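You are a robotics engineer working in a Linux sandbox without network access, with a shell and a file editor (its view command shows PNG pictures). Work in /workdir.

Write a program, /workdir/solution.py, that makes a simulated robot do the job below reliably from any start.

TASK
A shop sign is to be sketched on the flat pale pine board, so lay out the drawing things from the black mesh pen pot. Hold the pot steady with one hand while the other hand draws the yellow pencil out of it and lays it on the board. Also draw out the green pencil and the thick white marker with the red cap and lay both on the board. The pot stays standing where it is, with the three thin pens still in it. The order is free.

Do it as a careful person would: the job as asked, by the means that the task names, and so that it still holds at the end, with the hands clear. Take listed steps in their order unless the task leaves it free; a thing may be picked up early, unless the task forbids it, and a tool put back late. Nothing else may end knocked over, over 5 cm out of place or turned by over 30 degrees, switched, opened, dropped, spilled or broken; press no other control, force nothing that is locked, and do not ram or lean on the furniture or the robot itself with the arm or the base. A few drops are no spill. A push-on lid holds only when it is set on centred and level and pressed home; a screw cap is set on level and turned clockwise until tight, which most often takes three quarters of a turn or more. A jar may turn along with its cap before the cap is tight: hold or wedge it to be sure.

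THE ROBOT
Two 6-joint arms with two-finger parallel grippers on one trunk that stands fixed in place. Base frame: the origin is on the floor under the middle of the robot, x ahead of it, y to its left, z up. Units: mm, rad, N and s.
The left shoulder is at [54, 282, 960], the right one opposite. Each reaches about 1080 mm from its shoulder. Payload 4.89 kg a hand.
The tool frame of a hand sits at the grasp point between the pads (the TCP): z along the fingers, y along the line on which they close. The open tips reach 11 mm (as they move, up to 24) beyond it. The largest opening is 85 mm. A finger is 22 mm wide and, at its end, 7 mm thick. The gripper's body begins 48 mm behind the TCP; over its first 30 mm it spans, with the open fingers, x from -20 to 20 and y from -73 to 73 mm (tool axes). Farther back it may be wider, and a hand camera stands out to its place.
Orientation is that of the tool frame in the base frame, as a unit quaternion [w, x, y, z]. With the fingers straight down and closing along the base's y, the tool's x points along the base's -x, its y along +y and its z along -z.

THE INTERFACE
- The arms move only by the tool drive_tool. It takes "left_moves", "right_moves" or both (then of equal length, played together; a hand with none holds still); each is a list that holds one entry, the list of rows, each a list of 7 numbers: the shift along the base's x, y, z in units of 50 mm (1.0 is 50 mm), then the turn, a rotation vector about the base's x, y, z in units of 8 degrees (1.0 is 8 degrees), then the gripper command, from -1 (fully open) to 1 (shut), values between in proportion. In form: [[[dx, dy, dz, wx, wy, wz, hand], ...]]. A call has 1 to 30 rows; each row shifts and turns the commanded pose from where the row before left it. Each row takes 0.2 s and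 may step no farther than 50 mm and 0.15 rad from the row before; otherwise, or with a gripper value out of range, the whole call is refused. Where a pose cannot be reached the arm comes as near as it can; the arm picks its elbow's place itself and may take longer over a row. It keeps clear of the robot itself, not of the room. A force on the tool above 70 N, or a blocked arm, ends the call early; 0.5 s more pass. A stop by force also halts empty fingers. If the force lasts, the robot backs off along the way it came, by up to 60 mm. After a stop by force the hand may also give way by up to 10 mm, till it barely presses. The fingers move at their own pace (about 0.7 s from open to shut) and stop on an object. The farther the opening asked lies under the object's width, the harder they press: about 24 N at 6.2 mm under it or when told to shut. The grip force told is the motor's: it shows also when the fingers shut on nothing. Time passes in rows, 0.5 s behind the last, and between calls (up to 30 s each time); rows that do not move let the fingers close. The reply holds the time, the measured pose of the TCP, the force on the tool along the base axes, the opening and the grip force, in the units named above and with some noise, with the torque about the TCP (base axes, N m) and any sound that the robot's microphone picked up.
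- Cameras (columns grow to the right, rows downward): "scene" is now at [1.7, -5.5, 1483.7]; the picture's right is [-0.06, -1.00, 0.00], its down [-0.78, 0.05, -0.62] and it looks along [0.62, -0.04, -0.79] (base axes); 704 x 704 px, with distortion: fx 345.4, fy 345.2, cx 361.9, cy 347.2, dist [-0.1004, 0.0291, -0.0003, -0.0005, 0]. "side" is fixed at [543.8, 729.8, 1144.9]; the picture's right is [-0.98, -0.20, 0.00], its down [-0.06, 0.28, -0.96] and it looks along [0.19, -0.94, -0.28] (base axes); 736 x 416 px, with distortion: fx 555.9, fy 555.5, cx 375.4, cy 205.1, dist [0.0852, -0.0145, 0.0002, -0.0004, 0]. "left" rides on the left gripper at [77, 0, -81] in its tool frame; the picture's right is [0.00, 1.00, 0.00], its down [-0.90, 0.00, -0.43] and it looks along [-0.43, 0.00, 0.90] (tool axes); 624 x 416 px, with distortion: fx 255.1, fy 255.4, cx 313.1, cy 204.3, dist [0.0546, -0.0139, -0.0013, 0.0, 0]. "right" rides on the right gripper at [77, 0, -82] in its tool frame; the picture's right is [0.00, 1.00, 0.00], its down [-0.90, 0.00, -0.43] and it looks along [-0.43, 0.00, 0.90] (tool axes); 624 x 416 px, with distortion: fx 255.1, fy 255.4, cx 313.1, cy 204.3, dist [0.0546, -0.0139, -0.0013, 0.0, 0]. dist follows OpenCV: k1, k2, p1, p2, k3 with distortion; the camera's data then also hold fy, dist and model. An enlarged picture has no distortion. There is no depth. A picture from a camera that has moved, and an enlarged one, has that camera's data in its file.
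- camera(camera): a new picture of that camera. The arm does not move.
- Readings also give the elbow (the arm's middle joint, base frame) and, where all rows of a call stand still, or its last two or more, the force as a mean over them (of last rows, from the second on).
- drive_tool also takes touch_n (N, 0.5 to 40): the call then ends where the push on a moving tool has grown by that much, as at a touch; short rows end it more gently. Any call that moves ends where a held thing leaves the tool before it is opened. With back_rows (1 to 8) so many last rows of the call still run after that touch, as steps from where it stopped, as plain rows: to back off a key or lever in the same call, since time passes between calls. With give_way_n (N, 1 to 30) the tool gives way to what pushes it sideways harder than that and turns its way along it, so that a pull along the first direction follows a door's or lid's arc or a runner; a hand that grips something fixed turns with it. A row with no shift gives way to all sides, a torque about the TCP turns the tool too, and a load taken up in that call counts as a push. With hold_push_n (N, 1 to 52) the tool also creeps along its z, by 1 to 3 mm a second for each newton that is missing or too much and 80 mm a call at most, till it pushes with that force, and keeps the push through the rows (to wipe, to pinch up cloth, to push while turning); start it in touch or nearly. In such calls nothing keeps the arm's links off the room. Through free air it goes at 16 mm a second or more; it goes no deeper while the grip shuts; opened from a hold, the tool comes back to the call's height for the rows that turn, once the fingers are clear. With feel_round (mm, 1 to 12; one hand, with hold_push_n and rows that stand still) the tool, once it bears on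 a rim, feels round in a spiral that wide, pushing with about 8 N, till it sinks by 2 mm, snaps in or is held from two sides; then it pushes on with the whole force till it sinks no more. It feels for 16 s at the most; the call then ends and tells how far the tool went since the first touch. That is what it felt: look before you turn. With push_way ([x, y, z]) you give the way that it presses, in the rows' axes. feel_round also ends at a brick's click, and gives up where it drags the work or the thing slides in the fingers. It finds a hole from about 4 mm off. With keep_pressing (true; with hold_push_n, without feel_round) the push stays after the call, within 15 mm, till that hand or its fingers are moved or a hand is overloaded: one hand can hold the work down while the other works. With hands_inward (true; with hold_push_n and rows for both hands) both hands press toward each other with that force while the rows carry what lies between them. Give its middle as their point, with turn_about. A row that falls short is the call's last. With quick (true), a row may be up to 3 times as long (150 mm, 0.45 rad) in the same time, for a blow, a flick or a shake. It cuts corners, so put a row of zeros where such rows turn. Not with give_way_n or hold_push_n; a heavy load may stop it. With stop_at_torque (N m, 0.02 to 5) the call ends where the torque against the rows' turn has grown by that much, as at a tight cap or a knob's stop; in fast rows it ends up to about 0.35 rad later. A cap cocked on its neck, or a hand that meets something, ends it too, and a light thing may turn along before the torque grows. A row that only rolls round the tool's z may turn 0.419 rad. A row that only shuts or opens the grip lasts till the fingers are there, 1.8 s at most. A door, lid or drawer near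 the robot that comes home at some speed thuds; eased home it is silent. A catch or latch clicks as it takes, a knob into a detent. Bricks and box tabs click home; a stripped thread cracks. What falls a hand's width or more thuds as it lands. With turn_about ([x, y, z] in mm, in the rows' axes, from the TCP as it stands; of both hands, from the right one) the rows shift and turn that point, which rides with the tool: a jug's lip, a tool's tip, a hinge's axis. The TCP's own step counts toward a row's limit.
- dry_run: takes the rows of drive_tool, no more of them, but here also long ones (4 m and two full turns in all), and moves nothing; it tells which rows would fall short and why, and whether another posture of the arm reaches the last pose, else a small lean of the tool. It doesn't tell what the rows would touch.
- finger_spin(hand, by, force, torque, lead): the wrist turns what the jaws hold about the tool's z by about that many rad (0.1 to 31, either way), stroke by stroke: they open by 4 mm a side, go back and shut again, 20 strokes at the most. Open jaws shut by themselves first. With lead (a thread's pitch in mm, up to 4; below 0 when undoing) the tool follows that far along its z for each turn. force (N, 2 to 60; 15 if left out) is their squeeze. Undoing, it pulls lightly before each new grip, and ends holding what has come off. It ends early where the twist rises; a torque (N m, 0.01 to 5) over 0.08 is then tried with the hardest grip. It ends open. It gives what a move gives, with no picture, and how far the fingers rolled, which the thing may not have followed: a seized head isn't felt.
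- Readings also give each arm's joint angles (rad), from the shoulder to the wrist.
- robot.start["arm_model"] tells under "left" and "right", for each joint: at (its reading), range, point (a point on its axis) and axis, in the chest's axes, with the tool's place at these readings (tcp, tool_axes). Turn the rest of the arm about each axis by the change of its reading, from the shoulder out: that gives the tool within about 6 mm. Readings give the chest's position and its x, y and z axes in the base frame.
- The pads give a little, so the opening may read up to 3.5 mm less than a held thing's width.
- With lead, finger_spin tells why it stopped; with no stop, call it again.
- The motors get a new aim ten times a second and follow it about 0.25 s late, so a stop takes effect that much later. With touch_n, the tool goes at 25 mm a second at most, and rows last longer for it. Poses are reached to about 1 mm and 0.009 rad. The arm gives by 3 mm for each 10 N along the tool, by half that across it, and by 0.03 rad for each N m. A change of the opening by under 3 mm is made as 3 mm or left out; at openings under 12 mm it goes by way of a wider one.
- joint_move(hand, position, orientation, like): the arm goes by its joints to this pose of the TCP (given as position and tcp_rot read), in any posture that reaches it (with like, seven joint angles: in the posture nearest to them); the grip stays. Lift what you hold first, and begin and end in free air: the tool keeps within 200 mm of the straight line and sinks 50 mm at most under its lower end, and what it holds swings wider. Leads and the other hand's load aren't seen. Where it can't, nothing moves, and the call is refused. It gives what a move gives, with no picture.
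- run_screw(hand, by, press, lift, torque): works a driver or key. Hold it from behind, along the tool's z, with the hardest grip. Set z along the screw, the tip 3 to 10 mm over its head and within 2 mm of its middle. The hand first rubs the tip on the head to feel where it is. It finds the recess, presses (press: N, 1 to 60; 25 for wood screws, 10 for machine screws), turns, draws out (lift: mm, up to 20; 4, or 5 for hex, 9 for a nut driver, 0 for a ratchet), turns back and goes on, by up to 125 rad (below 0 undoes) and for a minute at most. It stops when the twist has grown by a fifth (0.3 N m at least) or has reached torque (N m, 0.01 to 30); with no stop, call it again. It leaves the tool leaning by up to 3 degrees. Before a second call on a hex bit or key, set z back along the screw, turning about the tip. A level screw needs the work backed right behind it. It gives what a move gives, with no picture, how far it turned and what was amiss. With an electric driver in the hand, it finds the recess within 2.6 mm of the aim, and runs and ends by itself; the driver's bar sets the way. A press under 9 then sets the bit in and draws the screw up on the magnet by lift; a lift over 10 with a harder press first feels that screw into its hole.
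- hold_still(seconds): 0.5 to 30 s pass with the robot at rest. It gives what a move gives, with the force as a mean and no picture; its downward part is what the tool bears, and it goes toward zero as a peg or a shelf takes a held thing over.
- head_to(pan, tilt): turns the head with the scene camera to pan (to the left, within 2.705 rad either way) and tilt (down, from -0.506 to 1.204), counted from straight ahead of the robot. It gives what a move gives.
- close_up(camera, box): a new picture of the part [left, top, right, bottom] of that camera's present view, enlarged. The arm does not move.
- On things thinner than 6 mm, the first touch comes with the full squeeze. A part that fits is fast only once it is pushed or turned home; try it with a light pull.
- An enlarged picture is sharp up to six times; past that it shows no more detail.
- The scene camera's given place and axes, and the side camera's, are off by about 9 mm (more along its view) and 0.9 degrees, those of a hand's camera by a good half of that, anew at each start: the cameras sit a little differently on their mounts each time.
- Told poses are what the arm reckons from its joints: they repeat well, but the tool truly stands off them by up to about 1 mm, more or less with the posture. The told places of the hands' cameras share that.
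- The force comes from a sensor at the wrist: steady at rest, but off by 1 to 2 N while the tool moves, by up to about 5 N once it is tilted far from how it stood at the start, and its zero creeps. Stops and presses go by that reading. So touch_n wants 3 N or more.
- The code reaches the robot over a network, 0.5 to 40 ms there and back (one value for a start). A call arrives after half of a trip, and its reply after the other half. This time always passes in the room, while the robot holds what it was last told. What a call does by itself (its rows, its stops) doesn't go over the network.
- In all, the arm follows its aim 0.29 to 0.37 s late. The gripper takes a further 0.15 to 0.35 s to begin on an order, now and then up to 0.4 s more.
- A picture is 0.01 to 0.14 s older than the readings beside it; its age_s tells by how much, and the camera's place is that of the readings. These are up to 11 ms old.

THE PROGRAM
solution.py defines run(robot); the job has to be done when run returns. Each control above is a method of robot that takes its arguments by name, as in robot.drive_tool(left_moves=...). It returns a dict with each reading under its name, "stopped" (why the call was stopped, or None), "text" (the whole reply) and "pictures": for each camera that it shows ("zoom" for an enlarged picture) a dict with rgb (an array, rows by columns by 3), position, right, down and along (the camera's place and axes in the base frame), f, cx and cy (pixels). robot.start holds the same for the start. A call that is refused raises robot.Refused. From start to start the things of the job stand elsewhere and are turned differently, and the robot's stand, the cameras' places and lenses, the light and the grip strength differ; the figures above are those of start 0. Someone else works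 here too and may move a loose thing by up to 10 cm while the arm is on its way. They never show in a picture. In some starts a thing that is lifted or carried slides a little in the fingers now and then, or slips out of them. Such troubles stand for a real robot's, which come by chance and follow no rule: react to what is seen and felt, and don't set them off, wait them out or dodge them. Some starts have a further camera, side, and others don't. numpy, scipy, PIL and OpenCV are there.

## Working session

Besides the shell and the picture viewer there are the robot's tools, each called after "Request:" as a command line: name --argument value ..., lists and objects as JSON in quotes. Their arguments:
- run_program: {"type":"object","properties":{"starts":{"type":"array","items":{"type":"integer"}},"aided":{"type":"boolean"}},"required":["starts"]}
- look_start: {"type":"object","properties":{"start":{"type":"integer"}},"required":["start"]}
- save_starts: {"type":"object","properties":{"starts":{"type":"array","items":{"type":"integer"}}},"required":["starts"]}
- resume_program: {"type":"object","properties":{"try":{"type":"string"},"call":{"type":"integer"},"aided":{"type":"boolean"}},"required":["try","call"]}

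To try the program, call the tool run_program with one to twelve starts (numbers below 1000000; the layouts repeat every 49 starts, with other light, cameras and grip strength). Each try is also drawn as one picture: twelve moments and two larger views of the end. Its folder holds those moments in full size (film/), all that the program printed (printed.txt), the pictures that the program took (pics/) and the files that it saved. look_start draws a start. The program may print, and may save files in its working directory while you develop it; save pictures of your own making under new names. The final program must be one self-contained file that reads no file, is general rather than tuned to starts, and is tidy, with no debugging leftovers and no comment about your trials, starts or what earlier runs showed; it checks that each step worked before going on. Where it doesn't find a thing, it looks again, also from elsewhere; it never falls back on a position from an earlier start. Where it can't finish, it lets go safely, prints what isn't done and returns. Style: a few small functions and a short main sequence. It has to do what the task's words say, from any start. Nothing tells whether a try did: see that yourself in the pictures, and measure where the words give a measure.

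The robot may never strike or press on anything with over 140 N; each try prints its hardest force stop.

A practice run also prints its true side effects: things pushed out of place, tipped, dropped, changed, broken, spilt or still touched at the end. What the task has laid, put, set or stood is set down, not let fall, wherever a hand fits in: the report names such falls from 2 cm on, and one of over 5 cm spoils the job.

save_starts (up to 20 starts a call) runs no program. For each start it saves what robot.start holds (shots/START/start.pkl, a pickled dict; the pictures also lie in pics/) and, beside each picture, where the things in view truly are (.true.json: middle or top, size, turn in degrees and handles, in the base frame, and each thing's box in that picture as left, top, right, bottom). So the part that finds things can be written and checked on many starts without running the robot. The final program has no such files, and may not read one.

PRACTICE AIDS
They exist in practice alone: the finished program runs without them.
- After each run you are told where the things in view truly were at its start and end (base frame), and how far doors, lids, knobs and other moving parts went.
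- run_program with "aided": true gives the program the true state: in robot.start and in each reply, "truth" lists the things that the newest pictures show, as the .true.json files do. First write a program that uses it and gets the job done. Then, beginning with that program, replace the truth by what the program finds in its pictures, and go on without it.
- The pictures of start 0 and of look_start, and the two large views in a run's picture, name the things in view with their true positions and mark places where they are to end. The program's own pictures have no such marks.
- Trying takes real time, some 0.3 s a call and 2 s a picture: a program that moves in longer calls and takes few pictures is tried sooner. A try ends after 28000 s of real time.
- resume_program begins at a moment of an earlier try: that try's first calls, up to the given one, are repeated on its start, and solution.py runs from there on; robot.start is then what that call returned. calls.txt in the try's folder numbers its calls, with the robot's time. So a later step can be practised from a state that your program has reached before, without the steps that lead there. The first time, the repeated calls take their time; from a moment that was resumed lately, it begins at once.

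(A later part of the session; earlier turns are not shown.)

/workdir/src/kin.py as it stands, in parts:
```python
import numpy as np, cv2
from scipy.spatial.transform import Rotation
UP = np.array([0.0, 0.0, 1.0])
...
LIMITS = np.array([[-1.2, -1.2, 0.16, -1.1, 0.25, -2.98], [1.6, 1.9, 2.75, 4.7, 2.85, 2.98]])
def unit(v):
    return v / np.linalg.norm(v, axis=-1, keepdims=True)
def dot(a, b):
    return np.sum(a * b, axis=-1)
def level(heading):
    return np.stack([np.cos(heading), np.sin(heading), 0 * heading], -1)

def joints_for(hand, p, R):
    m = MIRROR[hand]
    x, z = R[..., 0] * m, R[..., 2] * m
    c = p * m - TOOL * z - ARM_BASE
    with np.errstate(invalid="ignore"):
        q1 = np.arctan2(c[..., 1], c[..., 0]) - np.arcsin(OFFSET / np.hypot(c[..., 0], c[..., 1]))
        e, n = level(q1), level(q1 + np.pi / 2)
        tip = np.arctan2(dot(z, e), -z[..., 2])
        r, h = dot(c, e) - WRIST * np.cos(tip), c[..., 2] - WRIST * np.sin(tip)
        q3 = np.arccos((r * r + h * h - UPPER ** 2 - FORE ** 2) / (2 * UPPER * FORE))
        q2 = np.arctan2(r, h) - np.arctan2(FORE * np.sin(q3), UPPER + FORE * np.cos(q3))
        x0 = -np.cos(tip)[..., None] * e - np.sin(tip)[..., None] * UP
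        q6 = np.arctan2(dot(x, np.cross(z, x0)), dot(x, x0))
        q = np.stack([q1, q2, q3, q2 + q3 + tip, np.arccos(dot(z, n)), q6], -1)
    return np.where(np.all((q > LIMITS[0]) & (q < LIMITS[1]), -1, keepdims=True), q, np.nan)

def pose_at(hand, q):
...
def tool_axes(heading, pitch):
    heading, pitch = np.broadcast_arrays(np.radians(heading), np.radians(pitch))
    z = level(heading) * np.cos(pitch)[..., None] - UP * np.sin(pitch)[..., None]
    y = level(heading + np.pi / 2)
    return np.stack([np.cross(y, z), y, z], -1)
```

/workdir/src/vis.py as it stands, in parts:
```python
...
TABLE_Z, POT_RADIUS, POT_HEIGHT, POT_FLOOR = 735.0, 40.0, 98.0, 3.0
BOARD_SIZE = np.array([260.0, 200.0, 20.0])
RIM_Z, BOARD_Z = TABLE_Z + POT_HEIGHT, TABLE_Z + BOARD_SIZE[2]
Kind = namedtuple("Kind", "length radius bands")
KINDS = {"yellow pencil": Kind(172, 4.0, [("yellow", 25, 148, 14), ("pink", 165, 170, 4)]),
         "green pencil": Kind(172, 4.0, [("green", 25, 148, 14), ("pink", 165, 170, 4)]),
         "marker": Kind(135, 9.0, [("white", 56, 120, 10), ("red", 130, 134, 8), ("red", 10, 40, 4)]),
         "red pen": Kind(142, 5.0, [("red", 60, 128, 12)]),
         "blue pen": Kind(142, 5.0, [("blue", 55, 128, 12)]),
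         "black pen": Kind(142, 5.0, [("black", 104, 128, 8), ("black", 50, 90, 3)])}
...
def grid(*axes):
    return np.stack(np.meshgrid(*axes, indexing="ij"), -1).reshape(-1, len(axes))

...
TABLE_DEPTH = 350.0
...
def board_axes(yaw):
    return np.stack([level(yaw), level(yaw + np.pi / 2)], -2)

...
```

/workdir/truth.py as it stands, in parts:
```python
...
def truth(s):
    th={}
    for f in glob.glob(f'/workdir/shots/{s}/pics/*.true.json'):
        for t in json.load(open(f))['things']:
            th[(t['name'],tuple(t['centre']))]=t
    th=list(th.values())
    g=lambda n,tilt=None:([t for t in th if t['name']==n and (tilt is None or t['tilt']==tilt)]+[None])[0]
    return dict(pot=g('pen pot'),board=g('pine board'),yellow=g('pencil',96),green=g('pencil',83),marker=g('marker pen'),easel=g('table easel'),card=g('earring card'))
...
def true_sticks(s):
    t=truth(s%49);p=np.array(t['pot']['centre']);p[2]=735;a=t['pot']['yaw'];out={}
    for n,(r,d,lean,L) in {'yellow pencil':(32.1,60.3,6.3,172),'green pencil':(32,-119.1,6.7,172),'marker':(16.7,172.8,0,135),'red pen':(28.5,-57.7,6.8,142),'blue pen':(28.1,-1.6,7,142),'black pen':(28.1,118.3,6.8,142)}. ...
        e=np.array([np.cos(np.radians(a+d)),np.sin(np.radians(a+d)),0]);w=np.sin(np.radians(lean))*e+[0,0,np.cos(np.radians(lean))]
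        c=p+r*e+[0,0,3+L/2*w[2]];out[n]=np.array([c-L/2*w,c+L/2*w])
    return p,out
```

View /workdir/pics/m.png

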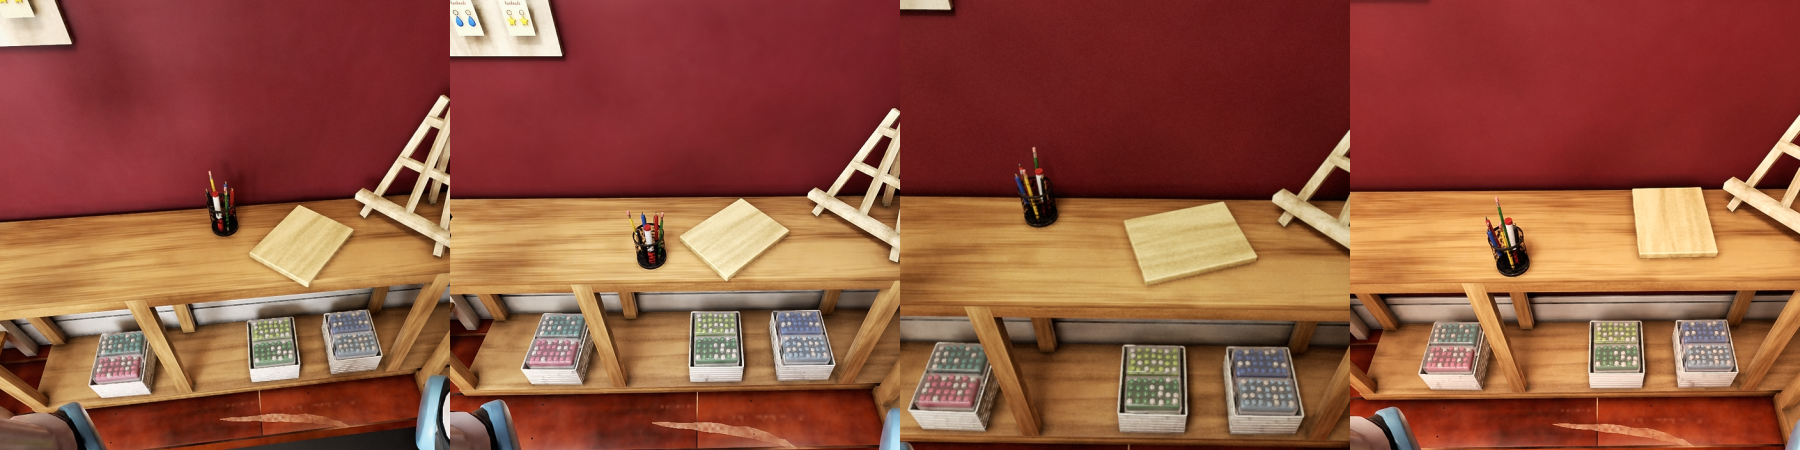

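```bash
cd /workdir; cat > src/plan.py <<'E'
from src.vis import *
from dataclasses import dataclass, field, replace

PARK = {"left": np.array([450.0, 480.0, 1050.0]), "right": np.array([450.0, -450.0, 1050.0])}
CAMERA = np.array([77.0, 0.0, -81.0])
OPEN, WALL_GAP = 85.0, 20.0
STANDOFF, ABOVE = 60.0, 150.0
Pose = namedtuple("Pose", "p R")
Grasp = namedtuple("Grasp", "hand pose opening rise worth")


@dataclass
class Room:
    back: float = None
    pot: np.ndarray = None
    board: np.ndarray = None
    easel: np.ndarray = None
    things: dict = field(default_factory=dict)
    arms: dict = field(default_factory=dict)

    def without(self, name):
        return replace(self, things={n: ends for n, ends in self.things.items() if n != name})


def moved(pose, shift=0.0, ahead=0.0):
    return Pose(pose.p + shift + ahead * pose.R[..., 2], pose.R)


def to_base(pose, points):
    return pose.p[..., None, :] + points @ np.swapaxes(pose.R, -1, -2)


def tip_reach(opening):
    return np.sqrt(57.0 ** 2 - (opening / 2 - 5.7) ** 2) - 32.7


def gripper_balls(opening):
    """The gripper as balls (x, y, z, radius) in the tool frame."""
    side, tip = opening / 2, tip_reach(opening)
    link = np.linspace([side + 22, tip - 47], [54 + side / 5, -64 - side / 2], 4)
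    knuckle = np.linspace([side + 7, tip - 45], [12, -72], 3)
    half = [(x, side + 3.5, tip - z, 3.5) for x in (-7.5, 0, 7.5) for z in (3.5, 10, 17, 25, 33)]
    half += [(0, side + 6, tip - z, 7) for z in (12, 22, 32)]
    half += [(x, y, z, 9) for x in (-7, 7) for y, z in link] + [(x, y, z, 8) for x in (-10, 10) for y, z in knuckle]
    half += [(0, 10, -63, 15), (0, 22, -82, 21), (-47, 6, -92, 13), (-19, 12, -115, 17), (19, 12, -115, 17)]
    body = [(0, 0, -135, 41), (0, 0, -170, 41), (-45, 0, -110, 19), (82, 0, -100, 21), (55, 0, -117, 11)]
    return np.vstack([half, np.multiply(half, [1, -1, 1, 1]), body])


def arm_balls(hand, pose, opening, held=None):
    """Centres and radii of balls that cover forearm, wrist, gripper and what it holds; NaN if out of reach."""
    links = pose_at(hand, joints_for(hand, *pose))[2]
    along = [(0, 0, 64), (1, 0, 62), *[(1, t, 43) for t in (0.2, 0.35, 0.5, 0.65, 0.8, 0.9)],
             *[(2, t, 43) for t in (-0.1, 0.3, 0.7, 1.1)], (3, 0.5, 43), (3, 1.1, 43), (4, -0.15, 43), (4, 0.3, 43)]
    arm = np.stack([links[..., i, :] * (1 - t) + links[..., i + 1, :] * t for i, t, _ in along], -2)
    tool = gripper_balls(opening)
    if held is not None:
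        tool = np.vstack([tool, np.c_[np.linspace(*held, 12), np.full(12, 9.0)]])
    return np.concatenate([arm, to_base(pose, tool[:, :3])], -2), np.r_[[r for _, _, r in along], tool[:, 3]]


def outside(*gaps):
    """Distance from a block, given how far a point lies beyond each of its faces."""
    gaps = np.stack(np.broadcast_arrays(*gaps))
    return np.linalg.norm(np.maximum(gaps, 0), axis=0) + np.minimum(gaps.max(0), 0)


def line_distance(points, ends):
    way = ends[1] - ends[0]
    share = np.clip((points - ends[0]) @ way / (way @ way), 0, 1)
    return np.linalg.norm(points - ends[0] - share[..., None] * way, axis=-1)


def board_overhang(board, points):
    """How far points lie beyond the board's ends and sides; negative inside."""
    return np.abs((points[..., :2] - board[:2]) @ board_axes(board[2])[:, :2].T) - BOARD_SIZE[:2] / 2


def clearance(room, hand, pose, opening, held=None):
    """The least gap between the arm and the room for each pose; -1000 where out of reach."""
    centres, radii = arm_balls(hand, pose, opening, held)
    x, y, z = np.moveaxis(centres, -1, 0)
    gaps = [outside(room.back - TABLE_DEPTH - x, z - TABLE_Z),
            room.back + WALL_GAP - x - np.clip(z - 1080, 0, 70),
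            outside(330 - x, z - 960),
            outside(*np.moveaxis(board_overhang(room.board, centres), -1, 0), z - BOARD_Z),
            outside(np.hypot(x - room.easel[0], np.maximum(y - room.easel[1], 0)) - 200 + 0.35 * (z - TABLE_Z), z - 1150)]
    if room.pot is not None:
        gaps.append(outside(np.hypot(x - room.pot[0], y - room.pot[1]) - POT_RADIUS, z - RIM_Z))
    gaps += [line_distance(centres, ends) - KINDS[name].radius for name, ends in room.things.items()]
    for other in room.arms.keys() - {hand}:
        others, sizes = room.arms[other]
        near = distance.cdist(np.nan_to_num(centres).reshape(-1, 3), others) - sizes - 12
        gaps.append(near.min(-1).reshape(x.shape))
    return np.nan_to_num((np.min(gaps, 0) - radii).min(-1), nan=-1000)


def joint_path(hand, start, goal, count):
    q = np.linspace(joints_for(hand, *start, slack=0.1), joints_for(hand, *goal), count)
    return Pose(*pose_at(hand, q)[:2])


def sweep_clearance(room, hand, stops, opening, held=None):
    paths = [joint_path(hand, a, b, 20) for a, b in zip(stops, stops[1:])]
    return min(clearance(room, hand, Pose(path.p[1:], path.R[1:]), opening, held).min() for path in paths)


def route(room, hand, start, goal, opening, held=None):
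    """Stops of the first roomy way from start to goal, and the gap that it keeps."""
    park = Pose(PARK[hand], tool_axes(0, 90))
    ups = [moved(pose, max(1030 - pose.p[2], 50) * UP) for pose in (start, goal)]
    ways = [[start, *via, goal] for via in ([], ups[:1], ups[1:], ups, [ups[0], park, ups[1]], [park])]
    enough = min(25, *[clearance(room, hand, pose, opening, held) - 1 for pose in (start, goal)])
    gaps = []
    for way in ways:
        gaps.append(sweep_clearance(room, hand, way, opening, held))
        if gaps[-1] >= max(enough, 2):
            break
    return ways[np.argmax(gaps)][1:], max(gaps)


def view_pose(room, hand, target, heading, elevation, away=290.0):
    """The reachable pose nearest to the wanted one from which the hand's camera faces the target."""
    turn, lower, farther = grid(np.arange(-60, 61, 5.0), [0, -8, -16, -24], [0, 40, 80]).T
    R = tool_axes(heading + turn, elevation + lower + 25.5)
    p = target - (away + farther)[:, None] * tool_axes(heading + turn, elevation + lower)[..., 2] - R @ CAMERA
    cost = np.abs(turn) - lower + farther / 8 + 1000 * (clearance(room, hand, Pose(p, R), OPEN) < 22)
    return Pose(p[np.argmin(cost)], R[np.argmin(cost)]) if cost.min() < 1000 else None


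def frame(first, second):
    second = unit(second - dot(second, first)[..., None] * first)
    return np.stack(np.broadcast_arrays(first, second, np.cross(first, second)), -1)


def pad_depth(R, opening):
    """How far the lowest corner of the pads lies under the TCP."""
    corners = grid([-8.0, 8.0], [-opening / 2 - 6.5, opening / 2 + 6.5], [tip_reach(opening) - 3])
    return (-R[..., 2, :] @ corners.T).max(-1) + 3


def standing_grasps(room, hand, name):
    """Slanting grasps near the top of a thing in the pot."""
    (foot, top), kind = room.things[name], KINDS[name]
    axis, width = unit(top - foot), 2 * kind.radius
    heading, pitch, depth = grid(np.arange(-110, 111, 7.5), np.arange(16, 59, 6.0), kind.grips).T
    z = tool_axes(heading, pitch)[..., 2]
    y = unit(np.cross(axis, z))
    pose = Pose(top - depth[:, None] * axis - 15 * z, np.stack([np.cross(y, z), y, z], -1))
    rise = (max(ends[1, 2] for ends in [*room.without(name).things.values(), [[0] * 3] * 2 + RIM_Z * UP]) + 30 - foot[2])
    return pose, width + 13, rise, 0.08 * depth - 0.04 * np.abs(np.degrees(np.arcsin(-z @ axis)) - 35)


def lying_grasps(room, hand, name):
    """Grasps from above on a thing that lies on the table or the board."""
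    (foot, top), kind = room.things[name], KINDS[name]
    axis = unit(top - foot)
    way, share, lean, roll = grid([-1, 1], [0.3, 0.4, 0.5, 0.6, 0.7], np.arange(-24, 25, 8.0), [-12, -6, 0, 6, 12]).T
    R = tool_axes(np.degrees(np.arctan2(way * axis[1], way * axis[0])), 90 + lean)
    R = Rotation.from_rotvec(np.radians(roll)[:, None] * axis).as_matrix() @ R
    at = foot + share[:, None] * (top - foot)
    floor = np.where(board_overhang(room.board, at).max(-1) < 12, BOARD_Z, TABLE_Z)
    lowest = np.maximum(floor + 1.0, at[:, 2] - 10) + pad_depth(R, 2 * kind.radius + 4)
    p = at - R[..., 2] * ((lowest - at[:, 2]) / -R[:, 2, 2])[:, None]
    return Pose(p, R), 2 * kind.radius + 18, 80.0, -0.1 * (np.abs(lean) + np.abs(roll)) - 8 * np.abs(share - 0.5)


def in_pot(room, ends):
    return np.linalg.norm(ends[0, :2] - room.pot[:2]) < POT_RADIUS and ends[1, 2] > RIM_Z


def grasps(room, hand, name):
    """Reachable grasps on the thing that touch nothing else, the best first."""
    standing = in_pot(room, room.things[name])
    pose, opening, rise, worth = (standing_grasps if standing else lying_grasps)(room, hand, name)
    rest, last = room.without(name), pose if standing else moved(pose, 6 * UP)
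    stages = [(moved(last, ahead=-back), opening) for back in (0, 10, 20, 32, 45, STANDOFF)]
    stages += [(last, 2 * KINDS[name].radius), (moved(pose, rise * UP), opening)]
    gap = np.min([clearance(rest, hand, *stage) for stage in stages], 0)
    worth = worth + np.minimum(gap, 5) + 0.3 * np.minimum(gap, 12) + 4 * np.minimum(joints_for(hand, *pose)[:, 2], 0.6)
    return [Grasp(hand, Pose(pose.p[i], pose.R[i]), opening, rise, worth[i]) for i in np.argsort(-worth) if gap[i] > -1]


def lay_poses(room, hand, name, held):
    """Poses that lay the held thing along the board, clear of what lies there, the best first."""
    radius, top = KINDS[name].radius, unit(held[1] - held[0])
    way, skew, across, roll = grid([0, 180], [0, -8, 8, -16, 16], np.arange(-56, 57, 14.0), [0, -12, 12, -24, 24]).T
    flat = level(room.board[2] + np.radians(way + skew))
    sideways = np.cross(UP, flat) * np.cos(np.radians(roll))[:, None] + UP * np.sin(np.radians(roll))[:, None]
    R = frame(unit(flat + 0.035 * UP), sideways) @ frame(top, np.array([0, -np.sign(top[0]), 0])).T
    p = np.r_[room.board[:2], 0] + across[:, None] * board_axes(room.board[2])[1] - R @ held.mean(0)
    p[:, 2] = BOARD_Z + np.maximum(pad_depth(R, 2 * radius + 12) + 1.5, radius - (R[:, 2] @ held.T).min(-1))
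    pose, rest = Pose(p, R), room.without(name)
    ends = to_base(pose, held)
    spacing = np.min([np.full(len(p), 45.0)] + [line_distance(np.linspace(ends[:, 0], ends[:, 1], 9), other).min(0)
                                                for other in rest.things.values()], 0)
    gap = np.min([clearance(rest, hand, moved(pose, up * UP), 2 * radius + 12) for up in (10, 70, ABOVE)], 0)
    margin = -board_overhang(room.board, ends).max((-1, -2))
    slot = 0 if name == "marker" else 56
    cost = np.abs(np.abs(across) - slot) / 4 + np.abs(skew) / 2 + np.abs(roll) / 2 - spacing / 2 - np.minimum(gap, 11)
    return [Pose(p[i], R[i]) for i in np.argsort(cost) if gap[i] > 8 and margin[i] > 20 and spacing[i] > 24]


def plan_lay(room, hand, name, start, held):
    """The best lay pose to which there is a roomy way from start, or None."""
    for pose in lay_poses(room, hand, name, held)[:40:2]:
        if route(room.without(name), hand, start, moved(pose, ABOVE * UP), 2 * KINDS[name].radius, held)[1] > 4:
            return pose


def held_as(pose, ends):
    return (ends - pose.p) @ pose.R


def plan_grasp(room, hands, name):
    """The best grasp by one of these hands with which the thing can also be laid, or None."""
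    found = sorted((g for hand in hands for g in grasps(room, hand, name)[:60:2]), key=lambda g: -g.worth)
    for g in found:
        if plan_lay(room, g.hand, name, moved(g.pose, g.rise * UP), held_as(g.pose, room.things[name])):
            return g


def plan_hold(room, name):
    """The left hand's grip round the pot that leaves the right hand the best grasp on the thing, or None."""
    best = None
    for heading in range(-75, 1, 15):
        pitch, height = grid([18, 22, 26, 30], [66, 72, 78]).T
        R = tool_axes(heading, pitch)
        pose = Pose(room.pot + height[:, None] * UP - 5 * level(np.radians(heading)), R)
        gap = np.min([clearance(replace(room, pot=None), "left", moved(pose, ahead=-back), OPEN)
                      for back in (0, 20, 40, STANDOFF)], 0)
        i = np.argmax(np.minimum(gap, 8) - 0.05 * height)
        hold = Pose(pose.p[i], R[i])
        grasp = gap[i] > 1 and plan_grasp(replace(room, arms={"left": arm_balls("left", hold, 78)}), ["right"], name)
        if grasp and (best is None or grasp.worth + min(gap[i], 6) - abs(heading + 50) / 30 > best[0]):
            best = grasp.worth + min(gap[i], 6) - abs(heading + 50) / 30, hold, gap[i], grasp
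    return best and best[1:]
E
python3 - <<'E'
s=open('/workdir/src/kin.py').read()
s=s.replace("def joints_for(hand, p, R):","def joints_for(hand, p, R, slack=0.0):").replace("(q > LIMITS[0]) & (q < LIMITS[1])","(q > LIMITS[0] - slack) & (q < LIMITS[1] + slack)")
s=s.replace("from scipy.spatial.transform","from scipy.spatial import distance\nfrom scipy.spatial.transform")
open('/workdir/src/kin.py','w').write(s)
s=open('/workdir/src/vis.py').read()
s=s.replace('"length radius bands"','"length radius grips bands"').replace("Kind(172, 4.0, [","Kind(172, 4.0, (22, 30, 38), [").replace("Kind(135, 9.0, [","Kind(135, 9.0, (12, 17, 22), [").replace("Kind(142, 5.0, [","Kind(142, 5.0, (), [")
open('/workdir/src/vis.py','w').write(s)
s=open('/workdir/src/plan.py').read()
s=s.replace("    rise = (max(ends[1, 2] for ends in [*room.without(name).things.values(), [[0] * 3] * 2 + RIM_Z * UP]) + 30 - foot[2])","    rise = max([RIM_Z] + [ends[1, 2] for ends in room.without(name).things.values()]) + 30 - foot[2]")
open('/workdir/src/plan.py','w').write(s)
E
cat >> truth.py <<'E'
BACK={s:928 for s in range(49)};BACK.update({s:978 for s in (5,6,10,12,14,16,18,25,27,28,29,30,31,43)});BACK[9]=1078
E
cat > t_plan.py <<'E'
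from src.plan import *
from truth import *
import time,sys
def room_of(s):
    P,S=true_sticks(s);t=truth(s);B=np.r_[t['board']['centre'][:2],np.radians(t['board']['yaw']+90)]
    r=Room(BACK[s],P,B,np.array([BACK[s]-120,min(B[1]-300,-420)]),S)
    r.arms={h:arm_balls(h,Pose(PARK[h],tool_axes(0,90)),85) for h in PARK};return r
def ang(R):
    z=R[:,2];return f'{np.degrees(np.arctan2(z[1],z[0])):.0f}/{np.degrees(np.arcsin(-z[2])):.0f}'
if __name__=='__main__':
  for s in map(int,sys.argv[1:]) if sys.argv[1:] else range(49):
    r=room_of(s);o=f'{s}: ';t=time.process_time()
    for n in ('green pencil','marker','yellow pencil'):
        rr=r
        if n[0]=='y':
            h=plan_hold(r,n)
            if not h: o+=' NO HOLD';break
            g=h[2];o+=f'hold {ang(h[0].R)} z{h[0].p[2]:.0f} c{h[1]:.0f} ';rr=replace(r,arms={'left':arm_balls('left',h[0],78)})
        else: g=plan_grasp(r,['left','right'],n)
        if not g: o+=' NONE '+n;r=r.without(n);continue
        held=held_as(g.pose,r.things[n]);up=moved(g.pose,g.rise*UP);lay=plan_lay(rr,g.hand,n,up,held)
        way,gap=route(rr.without(n),g.hand,up,moved(lay,ABOVE*UP),8,held)
        c=clearance(rr.without(n),g.hand,g.pose,g.opening)
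        o+=f'{n[0]}:{g.hand[0]} {ang(g.pose.R)} d{np.linalg.norm(held[1]-[0,0,15]):.0f} c{c:.0f} w{g.worth:.0f} lay {ang(lay.R)} n{len(way)} | '
        r.things[n]=to_base(lay,held)
    print(o,f'{time.process_time()-t:.0f}s',flush=True)
E
timeout 570 python3 t_plan.py 0 1 2 3 4 5 9 12 13 16 18 26 32 37 42 43 45 48
```

```text
0:  NONE green pencil NONE marker NO HOLD 2s
1:  NONE green pencil NONE marker NO HOLD 2s
2:  NONE green pencil NONE marker NO HOLD 2s
3:  NONE green pencil NONE marker NO HOLD 2s
4:  NONE green pencil NONE marker NO HOLD 2s
5:  NONE green pencil NONE marker NO HOLD 2s
9:  NONE green pencil NONE marker NO HOLD 2s
12:  NONE green pencil NONE marker NO HOLD 2s
13:  NONE green pencil NONE marker NO HOLD 2s
16:  NONE green pencil NONE marker NO HOLD 2s
18:  NONE green pencil NONE marker NO HOLD 2s
26:  NONE green pencil NONE marker NO HOLD 2s
32:  NONE green pencil NONE marker NO HOLD 2s
37:  NONE green pencil NONE marker NO HOLD 2s
42:  NONE green pencil NONE marker NO HOLD 2s
43:  NONE green pencil NONE marker NO HOLD 2s
45:  NONE green pencil NONE marker NO HOLD 2s
48:  NONE green pencil NONE marker NO HOLD 2s
```

```bash
cd /workdir && ls && ls src runs && cat src/kin.py
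```

```text
pics
runs
shots
solution.py
src
start0
t_cal.py
t_fit.py
t_geo.py
t_k.py
t_list.py
t_list2.py
t_ov.py
t_plan.py
t_sc.py
t_wall.py
truth.py
runs:
004_start0
005_start0
006_start0
007_start1
007_start10
007_start13
007_start18
007_start2
007_start4
007_start42
007_start5

src:
kin.py
plan.py
vis.py
import numpy as np, cv2
from scipy.spatial import distance
from scipy.spatial.transform import Rotation
UP = np.array([0.0, 0.0, 1.0])
MIRROR = {"right": np.array([1.0, 1.0, 1.0]), "left": np.array([1.0, -1.0, 1.0])}
ARM_BASE = np.array([60.0, -420.0, 960.0])
UPPER, FORE, OFFSET, WRIST, TOOL = 425.0, 392.0, 134.0, 100.0, 242.0
LIMITS = np.array([[-1.2, -1.2, 0.16, -1.1, 0.25, -2.98], [1.6, 1.9, 2.75, 4.7, 2.85, 2.98]])

def unit(v):
    return v / np.linalg.norm(v, axis=-1, keepdims=True)
def dot(a, b):
    return np.sum(a * b, axis=-1)
def level(heading):
    return np.stack([np.cos(heading), np.sin(heading), 0 * heading], -1)

def joints_for(hand, p, R, slack=0.0):
    m = MIRROR[hand]
    x, z = R[..., 0] * m, R[..., 2] * m
    c = p * m - TOOL * z - ARM_BASE
    with np.errstate(invalid="ignore"):
        q1 = np.arctan2(c[..., 1], c[..., 0]) - np.arcsin(OFFSET / np.hypot(c[..., 0], c[..., 1]))
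        e, n = level(q1), level(q1 + np.pi / 2)
        tip = np.arctan2(dot(z, e), -z[..., 2])
        r, h = dot(c, e) - WRIST * np.cos(tip), c[..., 2] - WRIST * np.sin(tip)
        q3 = np.arccos((r * r + h * h - UPPER ** 2 - FORE ** 2) / (2 * UPPER * FORE))
        q2 = np.arctan2(r, h) - np.arctan2(FORE * np.sin(q3), UPPER + FORE * np.cos(q3))
        x0 = -np.cos(tip)[..., None] * e - np.sin(tip)[..., None] * UP
        q6 = np.arctan2(dot(x, np.cross(z, x0)), dot(x, x0))
        q = np.stack([q1, q2, q3, q2 + q3 + tip, np.arccos(dot(z, n)), q6], -1)
    return np.where(np.all((q > LIMITS[0] - slack) & (q < LIMITS[1] + slack), -1, keepdims=True), q, np.nan)

def pose_at(hand, q):
    q1, q2, q3, q4, q5, q6 = np.moveaxis(q[..., None], -2, 0)
    e, n = level(q1[..., 0]), level(q1[..., 0] + np.pi / 2)
    ray = lambda a: np.sin(a) * e + np.cos(a) * UP
    a = ray(q2 + q3 - q4 + np.pi / 2)
    z = np.cos(q5) * n + np.sin(q5) * ray(q2 + q3 - q4 + np.pi)
    x = -np.cos(q6) * a - np.sin(q6) * np.cross(z, a)
    elbow = ARM_BASE + UPPER * ray(q2)
    wrist = elbow + FORE * ray(q2 + q3)
    centre = wrist + OFFSET * n + WRIST * a
    m = MIRROR[hand]
    links = np.stack([elbow + 138 * n, elbow, wrist, wrist + OFFSET * n, centre, centre + 110 * z], -2)
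    return (centre + TOOL * z) * m, np.stack([x * m, np.cross(z * m, x * m), z * m], -1), links * m

def reading(r, hand):
    R = Rotation.from_quat(r[hand + "_tcp_rot"], scalar_first=True).as_matrix()
    return np.array(r[hand + "_position"]), R

def tool_axes(heading, pitch):
    heading, pitch = np.broadcast_arrays(np.radians(heading), np.radians(pitch))
    z = level(heading) * np.cos(pitch)[..., None] - UP * np.sin(pitch)[..., None]
    y = level(heading + np.pi / 2)
    return np.stack([np.cross(y, z), y, z], -1)
```

```bash
cd /workdir && cat src/plan.py && cat t_plan.py && cat truth.py
```

```text
from src.vis import *
from dataclasses import dataclass, field, replace

PARK = {"left": np.array([450.0, 480.0, 1050.0]), "right": np.array([450.0, -450.0, 1050.0])}
CAMERA = np.array([77.0, 0.0, -81.0])
OPEN, WALL_GAP = 85.0, 20.0
STANDOFF, ABOVE = 60.0, 150.0
Pose = namedtuple("Pose", "p R")
Grasp = namedtuple("Grasp", "hand pose opening rise worth")


@dataclass
class Room:
    back: float = None
    pot: np.ndarray = None
    board: np.ndarray = None
    easel: np.ndarray = None
    things: dict = field(default_factory=dict)
    arms: dict = field(default_factory=dict)

    def without(self, name):
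        return replace(self, things={n: ends for n, ends in self.things.items() if n != name})


def moved(pose, shift=0.0, ahead=0.0):
    return Pose(pose.p + shift + ahead * pose.R[..., 2], pose.R)


def to_base(pose, points):
    return pose.p[..., None, :] + points @ np.swapaxes(pose.R, -1, -2)


def tip_reach(opening):
    return np.sqrt(57.0 ** 2 - (opening / 2 - 5.7) ** 2) - 32.7


def gripper_balls(opening):
    """The gripper as balls (x, y, z, radius) in the tool frame."""
    side, tip = opening / 2, tip_reach(opening)
    link = np.linspace([side + 22, tip - 47], [54 + side / 5, -64 - side / 2], 4)
    knuckle = np.linspace([side + 7, tip - 45], [12, -72], 3)
    half = [(x, side + 3.5, tip - z, 3.5) for x in (-7.5, 0, 7.5) for z in (3.5, 10, 17, 25, 33)]
    half += [(0, side + 6, tip - z, 7) for z in (12, 22, 32)]
    half += [(x, y, z, 9) for x in (-7, 7) for y, z in link] + [(x, y, z, 8) for x in (-10, 10) for y, z in knuckle]
    half += [(0, 10, -63, 15), (0, 22, -82, 21), (-47, 6, -92, 13), (-19, 12, -115, 17), (19, 12, -115, 17)]
    body = [(0, 0, -135, 41), (0, 0, -170, 41), (-45, 0, -110, 19), (82, 0, -100, 21), (55, 0, -117, 11)]
    return np.vstack([half, np.multiply(half, [1, -1, 1, 1]), body])


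def arm_balls(hand, pose, opening, held=None):
    """Centres and radii of balls that cover forearm, wrist, gripper and what it holds; NaN if out of reach."""
    links = pose_at(hand, joints_for(hand, *pose))[2]
    along = [(0, 0, 64), (1, 0, 62), *[(1, t, 43) for t in (0.2, 0.35, 0.5, 0.65, 0.8, 0.9)],
             *[(2, t, 43) for t in (-0.1, 0.3, 0.7, 1.1)], (3, 0.5, 43), (3, 1.1, 43), (4, -0.15, 43), (4, 0.3, 43)]
    arm = np.stack([links[..., i, :] * (1 - t) + links[..., i + 1, :] * t for i, t, _ in along], -2)
    tool = gripper_balls(opening)
    if held is not None:
        tool = np.vstack([tool, np.c_[np.linspace(*held, 12), np.full(12, 9.0)]])
    return np.concatenate([arm, to_base(pose, tool[:, :3])], -2), np.r_[[r for _, _, r in along], tool[:, 3]]


def outside(*gaps):
    """Distance from a block, given how far a point lies beyond each of its faces."""
    gaps = np.stack(np.broadcast_arrays(*gaps))
    return np.linalg.norm(np.maximum(gaps, 0), axis=0) + np.minimum(gaps.max(0), 0)


def line_distance(points, ends):
    way = ends[1] - ends[0]
    share = np.clip((points - ends[0]) @ way / (way @ way), 0, 1)
    return np.linalg.norm(points - ends[0] - share[..., None] * way, axis=-1)


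def board_overhang(board, points):
    """How far points lie beyond the board's ends and sides; negative inside."""
    return np.abs((points[..., :2] - board[:2]) @ board_axes(board[2])[:, :2].T) - BOARD_SIZE[:2] / 2


def clearance(room, hand, pose, opening, held=None):
    """The least gap between the arm and the room for each pose; -1000 where out of reach."""
    centres, radii = arm_balls(hand, pose, opening, held)
    x, y, z = np.moveaxis(centres, -1, 0)
    gaps = [outside(room.back - TABLE_DEPTH - x, z - TABLE_Z),
            room.back + WALL_GAP - x - np.clip(z - 1080, 0, 70),
            outside(330 - x, z - 960),
            outside(*np.moveaxis(board_overhang(room.board, centres), -1, 0), z - BOARD_Z),
            outside(np.hypot(x - room.easel[0], np.maximum(y - room.easel[1], 0)) - 200 + 0.35 * (z - TABLE_Z), z - 1150)]
    if room.pot is not None:
        gaps.append(outside(np.hypot(x - room.pot[0], y - room.pot[1]) - POT_RADIUS, z - RIM_Z))
    gaps += [line_distance(centres, ends) - KINDS[name].radius for name, ends in room.things.items()]
    for other in room.arms.keys() - {hand}:
        others, sizes = room.arms[other]
        near = distance.cdist(np.nan_to_num(centres).reshape(-1, 3), others) - sizes - 12
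        gaps.append(near.min(-1).reshape(x.shape))
    return np.nan_to_num((np.min(gaps, 0) - radii).min(-1), nan=-1000)


def joint_path(hand, start, goal, count):
    q = np.linspace(joints_for(hand, *start, slack=0.1), joints_for(hand, *goal), count)
    return Pose(*pose_at(hand, q)[:2])


def sweep_clearance(room, hand, stops, opening, held=None):
    paths = [joint_path(hand, a, b, 20) for a, b in zip(stops, stops[1:])]
    return min(clearance(room, hand, Pose(path.p[1:], path.R[1:]), opening, held).min() for path in paths)


def route(room, hand, start, goal, opening, held=None):
    """Stops of the first roomy way from start to goal, and the gap that it keeps."""
    park = Pose(PARK[hand], tool_axes(0, 90))
    ups = [moved(pose, max(1030 - pose.p[2], 50) * UP) for pose in (start, goal)]
    ways = [[start, *via, goal] for via in ([], ups[:1], ups[1:], ups, [ups[0], park, ups[1]], [park])]
    enough = min(25, *[clearance(room, hand, pose, opening, held) - 1 for pose in (start, goal)])
    gaps = []
    for way in ways:
        gaps.append(sweep_clearance(room, hand, way, opening, held))
        if gaps[-1] >= max(enough, 2):
            break
    return ways[np.argmax(gaps)][1:], max(gaps)


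def view_pose(room, hand, target, heading, elevation, away=290.0):
    """The reachable pose nearest to the wanted one from which the hand's camera faces the target."""
    turn, lower, farther = grid(np.arange(-60, 61, 5.0), [0, -8, -16, -24], [0, 40, 80]).T
    R = tool_axes(heading + turn, elevation + lower + 25.5)
    p = target - (away + farther)[:, None] * tool_axes(heading + turn, elevation + lower)[..., 2] - R @ CAMERA
    cost = np.abs(turn) - lower + farther / 8 + 1000 * (clearance(room, hand, Pose(p, R), OPEN) < 22)
    return Pose(p[np.argmin(cost)], R[np.argmin(cost)]) if cost.min() < 1000 else None


def frame(first, second):
    second = unit(second - dot(second, first)[..., None] * first)
    return np.stack(np.broadcast_arrays(first, second, np.cross(first, second)), -1)


def pad_depth(R, opening):
    """How far the lowest corner of the pads lies under the TCP."""
    corners = grid([-8.0, 8.0], [-opening / 2 - 6.5, opening / 2 + 6.5], [tip_reach(opening) - 3])
    return (-R[..., 2, :] @ corners.T).max(-1) + 3


def standing_grasps(room, hand, name):
    """Slanting grasps near the top of a thing in the pot."""
    (foot, top), kind = room.things[name], KINDS[name]
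    axis, width = unit(top - foot), 2 * kind.radius
    heading, pitch, depth = grid(np.arange(-110, 111, 7.5), np.arange(16, 59, 6.0), kind.grips).T
    z = tool_axes(heading, pitch)[..., 2]
    y = unit(np.cross(axis, z))
    pose = Pose(top - depth[:, None] * axis - 15 * z, np.stack([np.cross(y, z), y, z], -1))
    rise = max([RIM_Z] + [ends[1, 2] for ends in room.without(name).things.values()]) + 30 - foot[2]
    return pose, width + 13, rise, 0.08 * depth - 0.04 * np.abs(np.degrees(np.arcsin(-z @ axis)) - 35)


def lying_grasps(room, hand, name):
    """Grasps from above on a thing that lies on the table or the board."""
    (foot, top), kind = room.things[name], KINDS[name]
    axis = unit(top - foot)
    way, share, lean, roll = grid([-1, 1], [0.3, 0.4, 0.5, 0.6, 0.7], np.arange(-24, 25, 8.0), [-12, -6, 0, 6, 12]).T
    R = tool_axes(np.degrees(np.arctan2(way * axis[1], way * axis[0])), 90 + lean)
    R = Rotation.from_rotvec(np.radians(roll)[:, None] * axis).as_matrix() @ R
    at = foot + share[:, None] * (top - foot)
    floor = np.where(board_overhang(room.board, at).max(-1) < 12, BOARD_Z, TABLE_Z)
    lowest = np.maximum(floor + 1.0, at[:, 2] - 10) + pad_depth(R, 2 * kind.radius + 4)
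    p = at - R[..., 2] * ((lowest - at[:, 2]) / -R[:, 2, 2])[:, None]
    return Pose(p, R), 2 * kind.radius + 18, 80.0, -0.1 * (np.abs(lean) + np.abs(roll)) - 8 * np.abs(share - 0.5)


def in_pot(room, ends):
    return np.linalg.norm(ends[0, :2] - room.pot[:2]) < POT_RADIUS and ends[1, 2] > RIM_Z


def grasps(room, hand, name):
    """Reachable grasps on the thing that touch nothing else, the best first."""
    standing = in_pot(room, room.things[name])
    pose, opening, rise, worth = (standing_grasps if standing else lying_grasps)(room, hand, name)
    rest, last = room.without(name), pose if standing else moved(pose, 6 * UP)
    stages = [(moved(last, ahead=-back), opening) for back in (0, 10, 20, 32, 45, STANDOFF)]
    stages += [(last, 2 * KINDS[name].radius), (moved(pose, rise * UP), opening)]
    gap = np.min([clearance(rest, hand, *stage) for stage in stages], 0)
    worth = worth + np.minimum(gap, 5) + 0.3 * np.minimum(gap, 12) + 4 * np.minimum(joints_for(hand, *pose)[:, 2], 0.6)
    return [Grasp(hand, Pose(pose.p[i], pose.R[i]), opening, rise, worth[i]) for i in np.argsort(-worth) if gap[i] > -1]


def lay_poses(room, hand, name, held):
    """Poses that lay the held thing along the board, clear of what lies there, the best first."""
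    radius, top = KINDS[name].radius, unit(held[1] - held[0])
    way, skew, across, roll = grid([0, 180], [0, -8, 8, -16, 16], np.arange(-56, 57, 14.0), [0, -12, 12, -24, 24]).T
    flat = level(room.board[2] + np.radians(way + skew))
    sideways = np.cross(UP, flat) * np.cos(np.radians(roll))[:, None] + UP * np.sin(np.radians(roll))[:, None]
    R = frame(unit(flat + 0.035 * UP), sideways) @ frame(top, np.array([0, -np.sign(top[0]), 0])).T
    p = np.r_[room.board[:2], 0] + across[:, None] * board_axes(room.board[2])[1] - R @ held.mean(0)
    p[:, 2] = BOARD_Z + np.maximum(pad_depth(R, 2 * radius + 12) + 1.5, radius - (R[:, 2] @ held.T).min(-1))
    pose, rest = Pose(p, R), room.without(name)
    ends = to_base(pose, held)
    spacing = np.min([np.full(len(p), 45.0)] + [line_distance(np.linspace(ends[:, 0], ends[:, 1], 9), other).min(0)
                                                for other in rest.things.values()], 0)
    gap = np.min([clearance(rest, hand, moved(pose, up * UP), 2 * radius + 12) for up in (10, 70, ABOVE)], 0)
    margin = -board_overhang(room.board, ends).max((-1, -2))
    slot = 0 if name == "marker" else 56
    cost = np.abs(np.abs(across) - slot) / 4 + np.abs(skew) / 2 + np.abs(roll) / 2 - spacing / 2 - np.minimum(gap, 11)
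    return [Pose(p[i], R[i]) for i in np.argsort(cost) if gap[i] > 8 and margin[i] > 20 and spacing[i] > 24]


def plan_lay(room, hand, name, start, held):
    """The best lay pose to which there is a roomy way from start, or None."""
    for pose in lay_poses(room, hand, name, held)[:40:2]:
        if route(room.without(name), hand, start, moved(pose, ABOVE * UP), 2 * KINDS[name].radius, held)[1] > 4:
            return pose


def held_as(pose, ends):
    return (ends - pose.p) @ pose.R


def plan_grasp(room, hands, name):
    """The best grasp by one of these hands with which the thing can also be laid, or None."""
    found = sorted((g for hand in hands for g in grasps(room, hand, name)[:60:2]), key=lambda g: -g.worth)
    for g in found:
        if plan_lay(room, g.hand, name, moved(g.pose, g.rise * UP), held_as(g.pose, room.things[name])):
            return g


def plan_hold(room, name):
    """The left hand's grip round the pot that leaves the right hand the best grasp on the thing, or None."""
    best = None
    for heading in range(-75, 1, 15):
        pitch, height = grid([18, 22, 26, 30], [66, 72, 78]).T
        R = tool_axes(heading, pitch)
        pose = Pose(room.pot + height[:, None] * UP - 5 * level(np.radians(heading)), R)
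        gap = np.min([clearance(replace(room, pot=None), "left", moved(pose, ahead=-back), OPEN)
                      for back in (0, 20, 40, STANDOFF)], 0)
        i = np.argmax(np.minimum(gap, 8) - 0.05 * height)
        hold = Pose(pose.p[i], R[i])
        grasp = gap[i] > 1 and plan_grasp(replace(room, arms={"left": arm_balls("left", hold, 78)}), ["right"], name)
        if grasp and (best is None or grasp.worth + min(gap[i], 6) - abs(heading + 50) / 30 > best[0]):
            best = grasp.worth + min(gap[i], 6) - abs(heading + 50) / 30, hold, gap[i], grasp
    return best and best[1:]
from src.plan import *
from truth import *
import time,sys
def room_of(s):
    P,S=true_sticks(s);t=truth(s);B=np.r_[t['board']['centre'][:2],np.radians(t['board']['yaw']+90)]
    r=Room(BACK[s],P,B,np.array([BACK[s]-120,min(B[1]-300,-420)]),S)
    r.arms={h:arm_balls(h,Pose(PARK[h],tool_axes(0,90)),85) for h in PARK};return r
def ang(R):
    z=R[:,2];return f'{np.degrees(np.arctan2(z[1],z[0])):.0f}/{np.degrees(np.arcsin(-z[2])):.0f}'
if __name__=='__main__':
  for s in map(int,sys.argv[1:]) if sys.argv[1:] else range(49):
    r=room_of(s);o=f'{s}: ';t=time.process_time()
    for n in ('green pencil','marker','yellow pencil'):
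        rr=r
        if n[0]=='y':
            h=plan_hold(r,n)
            if not h: o+=' NO HOLD';break
            g=h[2];o+=f'hold {ang(h[0].R)} z{h[0].p[2]:.0f} c{h[1]:.0f} ';rr=replace(r,arms={'left':arm_balls('left',h[0],78)})
        else: g=plan_grasp(r,['left','right'],n)
        if not g: o+=' NONE '+n;r=r.without(n);continue
        held=held_as(g.pose,r.things[n]);up=moved(g.pose,g.rise*UP);lay=plan_lay(rr,g.hand,n,up,held)
        way,gap=route(rr.without(n),g.hand,up,moved(lay,ABOVE*UP),8,held)
        c=clearance(rr.without(n),g.hand,g.pose,g.opening)
        o+=f'{n[0]}:{g.hand[0]} {ang(g.pose.R)} d{np.linalg.norm(held[1]-[0,0,15]):.0f} c{c:.0f} w{g.worth:.0f} lay {ang(lay.R)} n{len(way)} | '
        r.things[n]=to_base(lay,held)
    print(o,f'{time.process_time()-t:.0f}s',flush=True)
import json,glob,pickle,numpy as np
def truth(s):
    th={}
    for f in glob.glob(f'/workdir/shots/{s}/pics/*.true.json'):
        for t in json.load(open(f))['things']:
            th[(t['name'],tuple(t['centre']))]=t
    th=list(th.values())
    g=lambda n,tilt=None:([t for t in th if t['name']==n and (tilt is None or t['tilt']==tilt)]+[None])[0]
    return dict(pot=g('pen pot'),board=g('pine board'),yellow=g('pencil',96),green=g('pencil',83),marker=g('marker pen'),easel=g('table easel'),card=g('earring card'))
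def start(s): return pickle.load(open(f'/workdir/shots/{s}/start.pkl','rb'))
import cv2
def views(path):
    out=pickle.load(open(path+'/views.pkl','rb'))
    for v in out: v['pic']['rgb']=cv2.imdecode(v['pic']['rgb'],1)
    return out
def sheet(ims,cols,name='m',w=None):
    if w: ims=[cv2.resize(i,(w,int(w*ims[0].shape[0]/ims[0].shape[1])),interpolation=cv2.INTER_AREA) for i in ims]
    ims=[np.dstack([i]*3) if i.ndim==2 else i for i in ims]
    ims=ims+[ims[0]*0]*(-len(ims)%cols)
    cv2.imwrite(f'/workdir/pics/{name}.png',np.vstack([np.hstack(ims[i:i+cols]) for i in range(0,len(ims),cols)])[...,::-1])
def true_sticks(s):
    t=truth(s%49);p=np.array(t['pot']['centre']);p[2]=735;a=t['pot']['yaw'];out={}
    for n,(r,d,lean,L) in {'yellow pencil':(32.1,60.3,6.3,172),'green pencil':(32,-119.1,6.7,172),'marker':(16.7,172.8,0,135),'red pen':(28.5,-57.7,6.8,142),'blue pen':(28.1,-1.6,7,142),'black pen':(28.1,118.3,6.8,142)}.items():
        e=np.array([np.cos(np.radians(a+d)),np.sin(np.radians(a+d)),0]);w=np.sin(np.radians(lean))*e+[0,0,np.cos(np.radians(lean))]
        c=p+r*e+[0,0,3+L/2*w[2]];out[n]=np.array([c-L/2*w,c+L/2*w])
    return p,out
BACK={s:928 for s in range(49)};BACK.update({s:978 for s in (5,6,10,12,14,16,18,25,27,28,29,30,31,43)});BACK[9]=1078
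```

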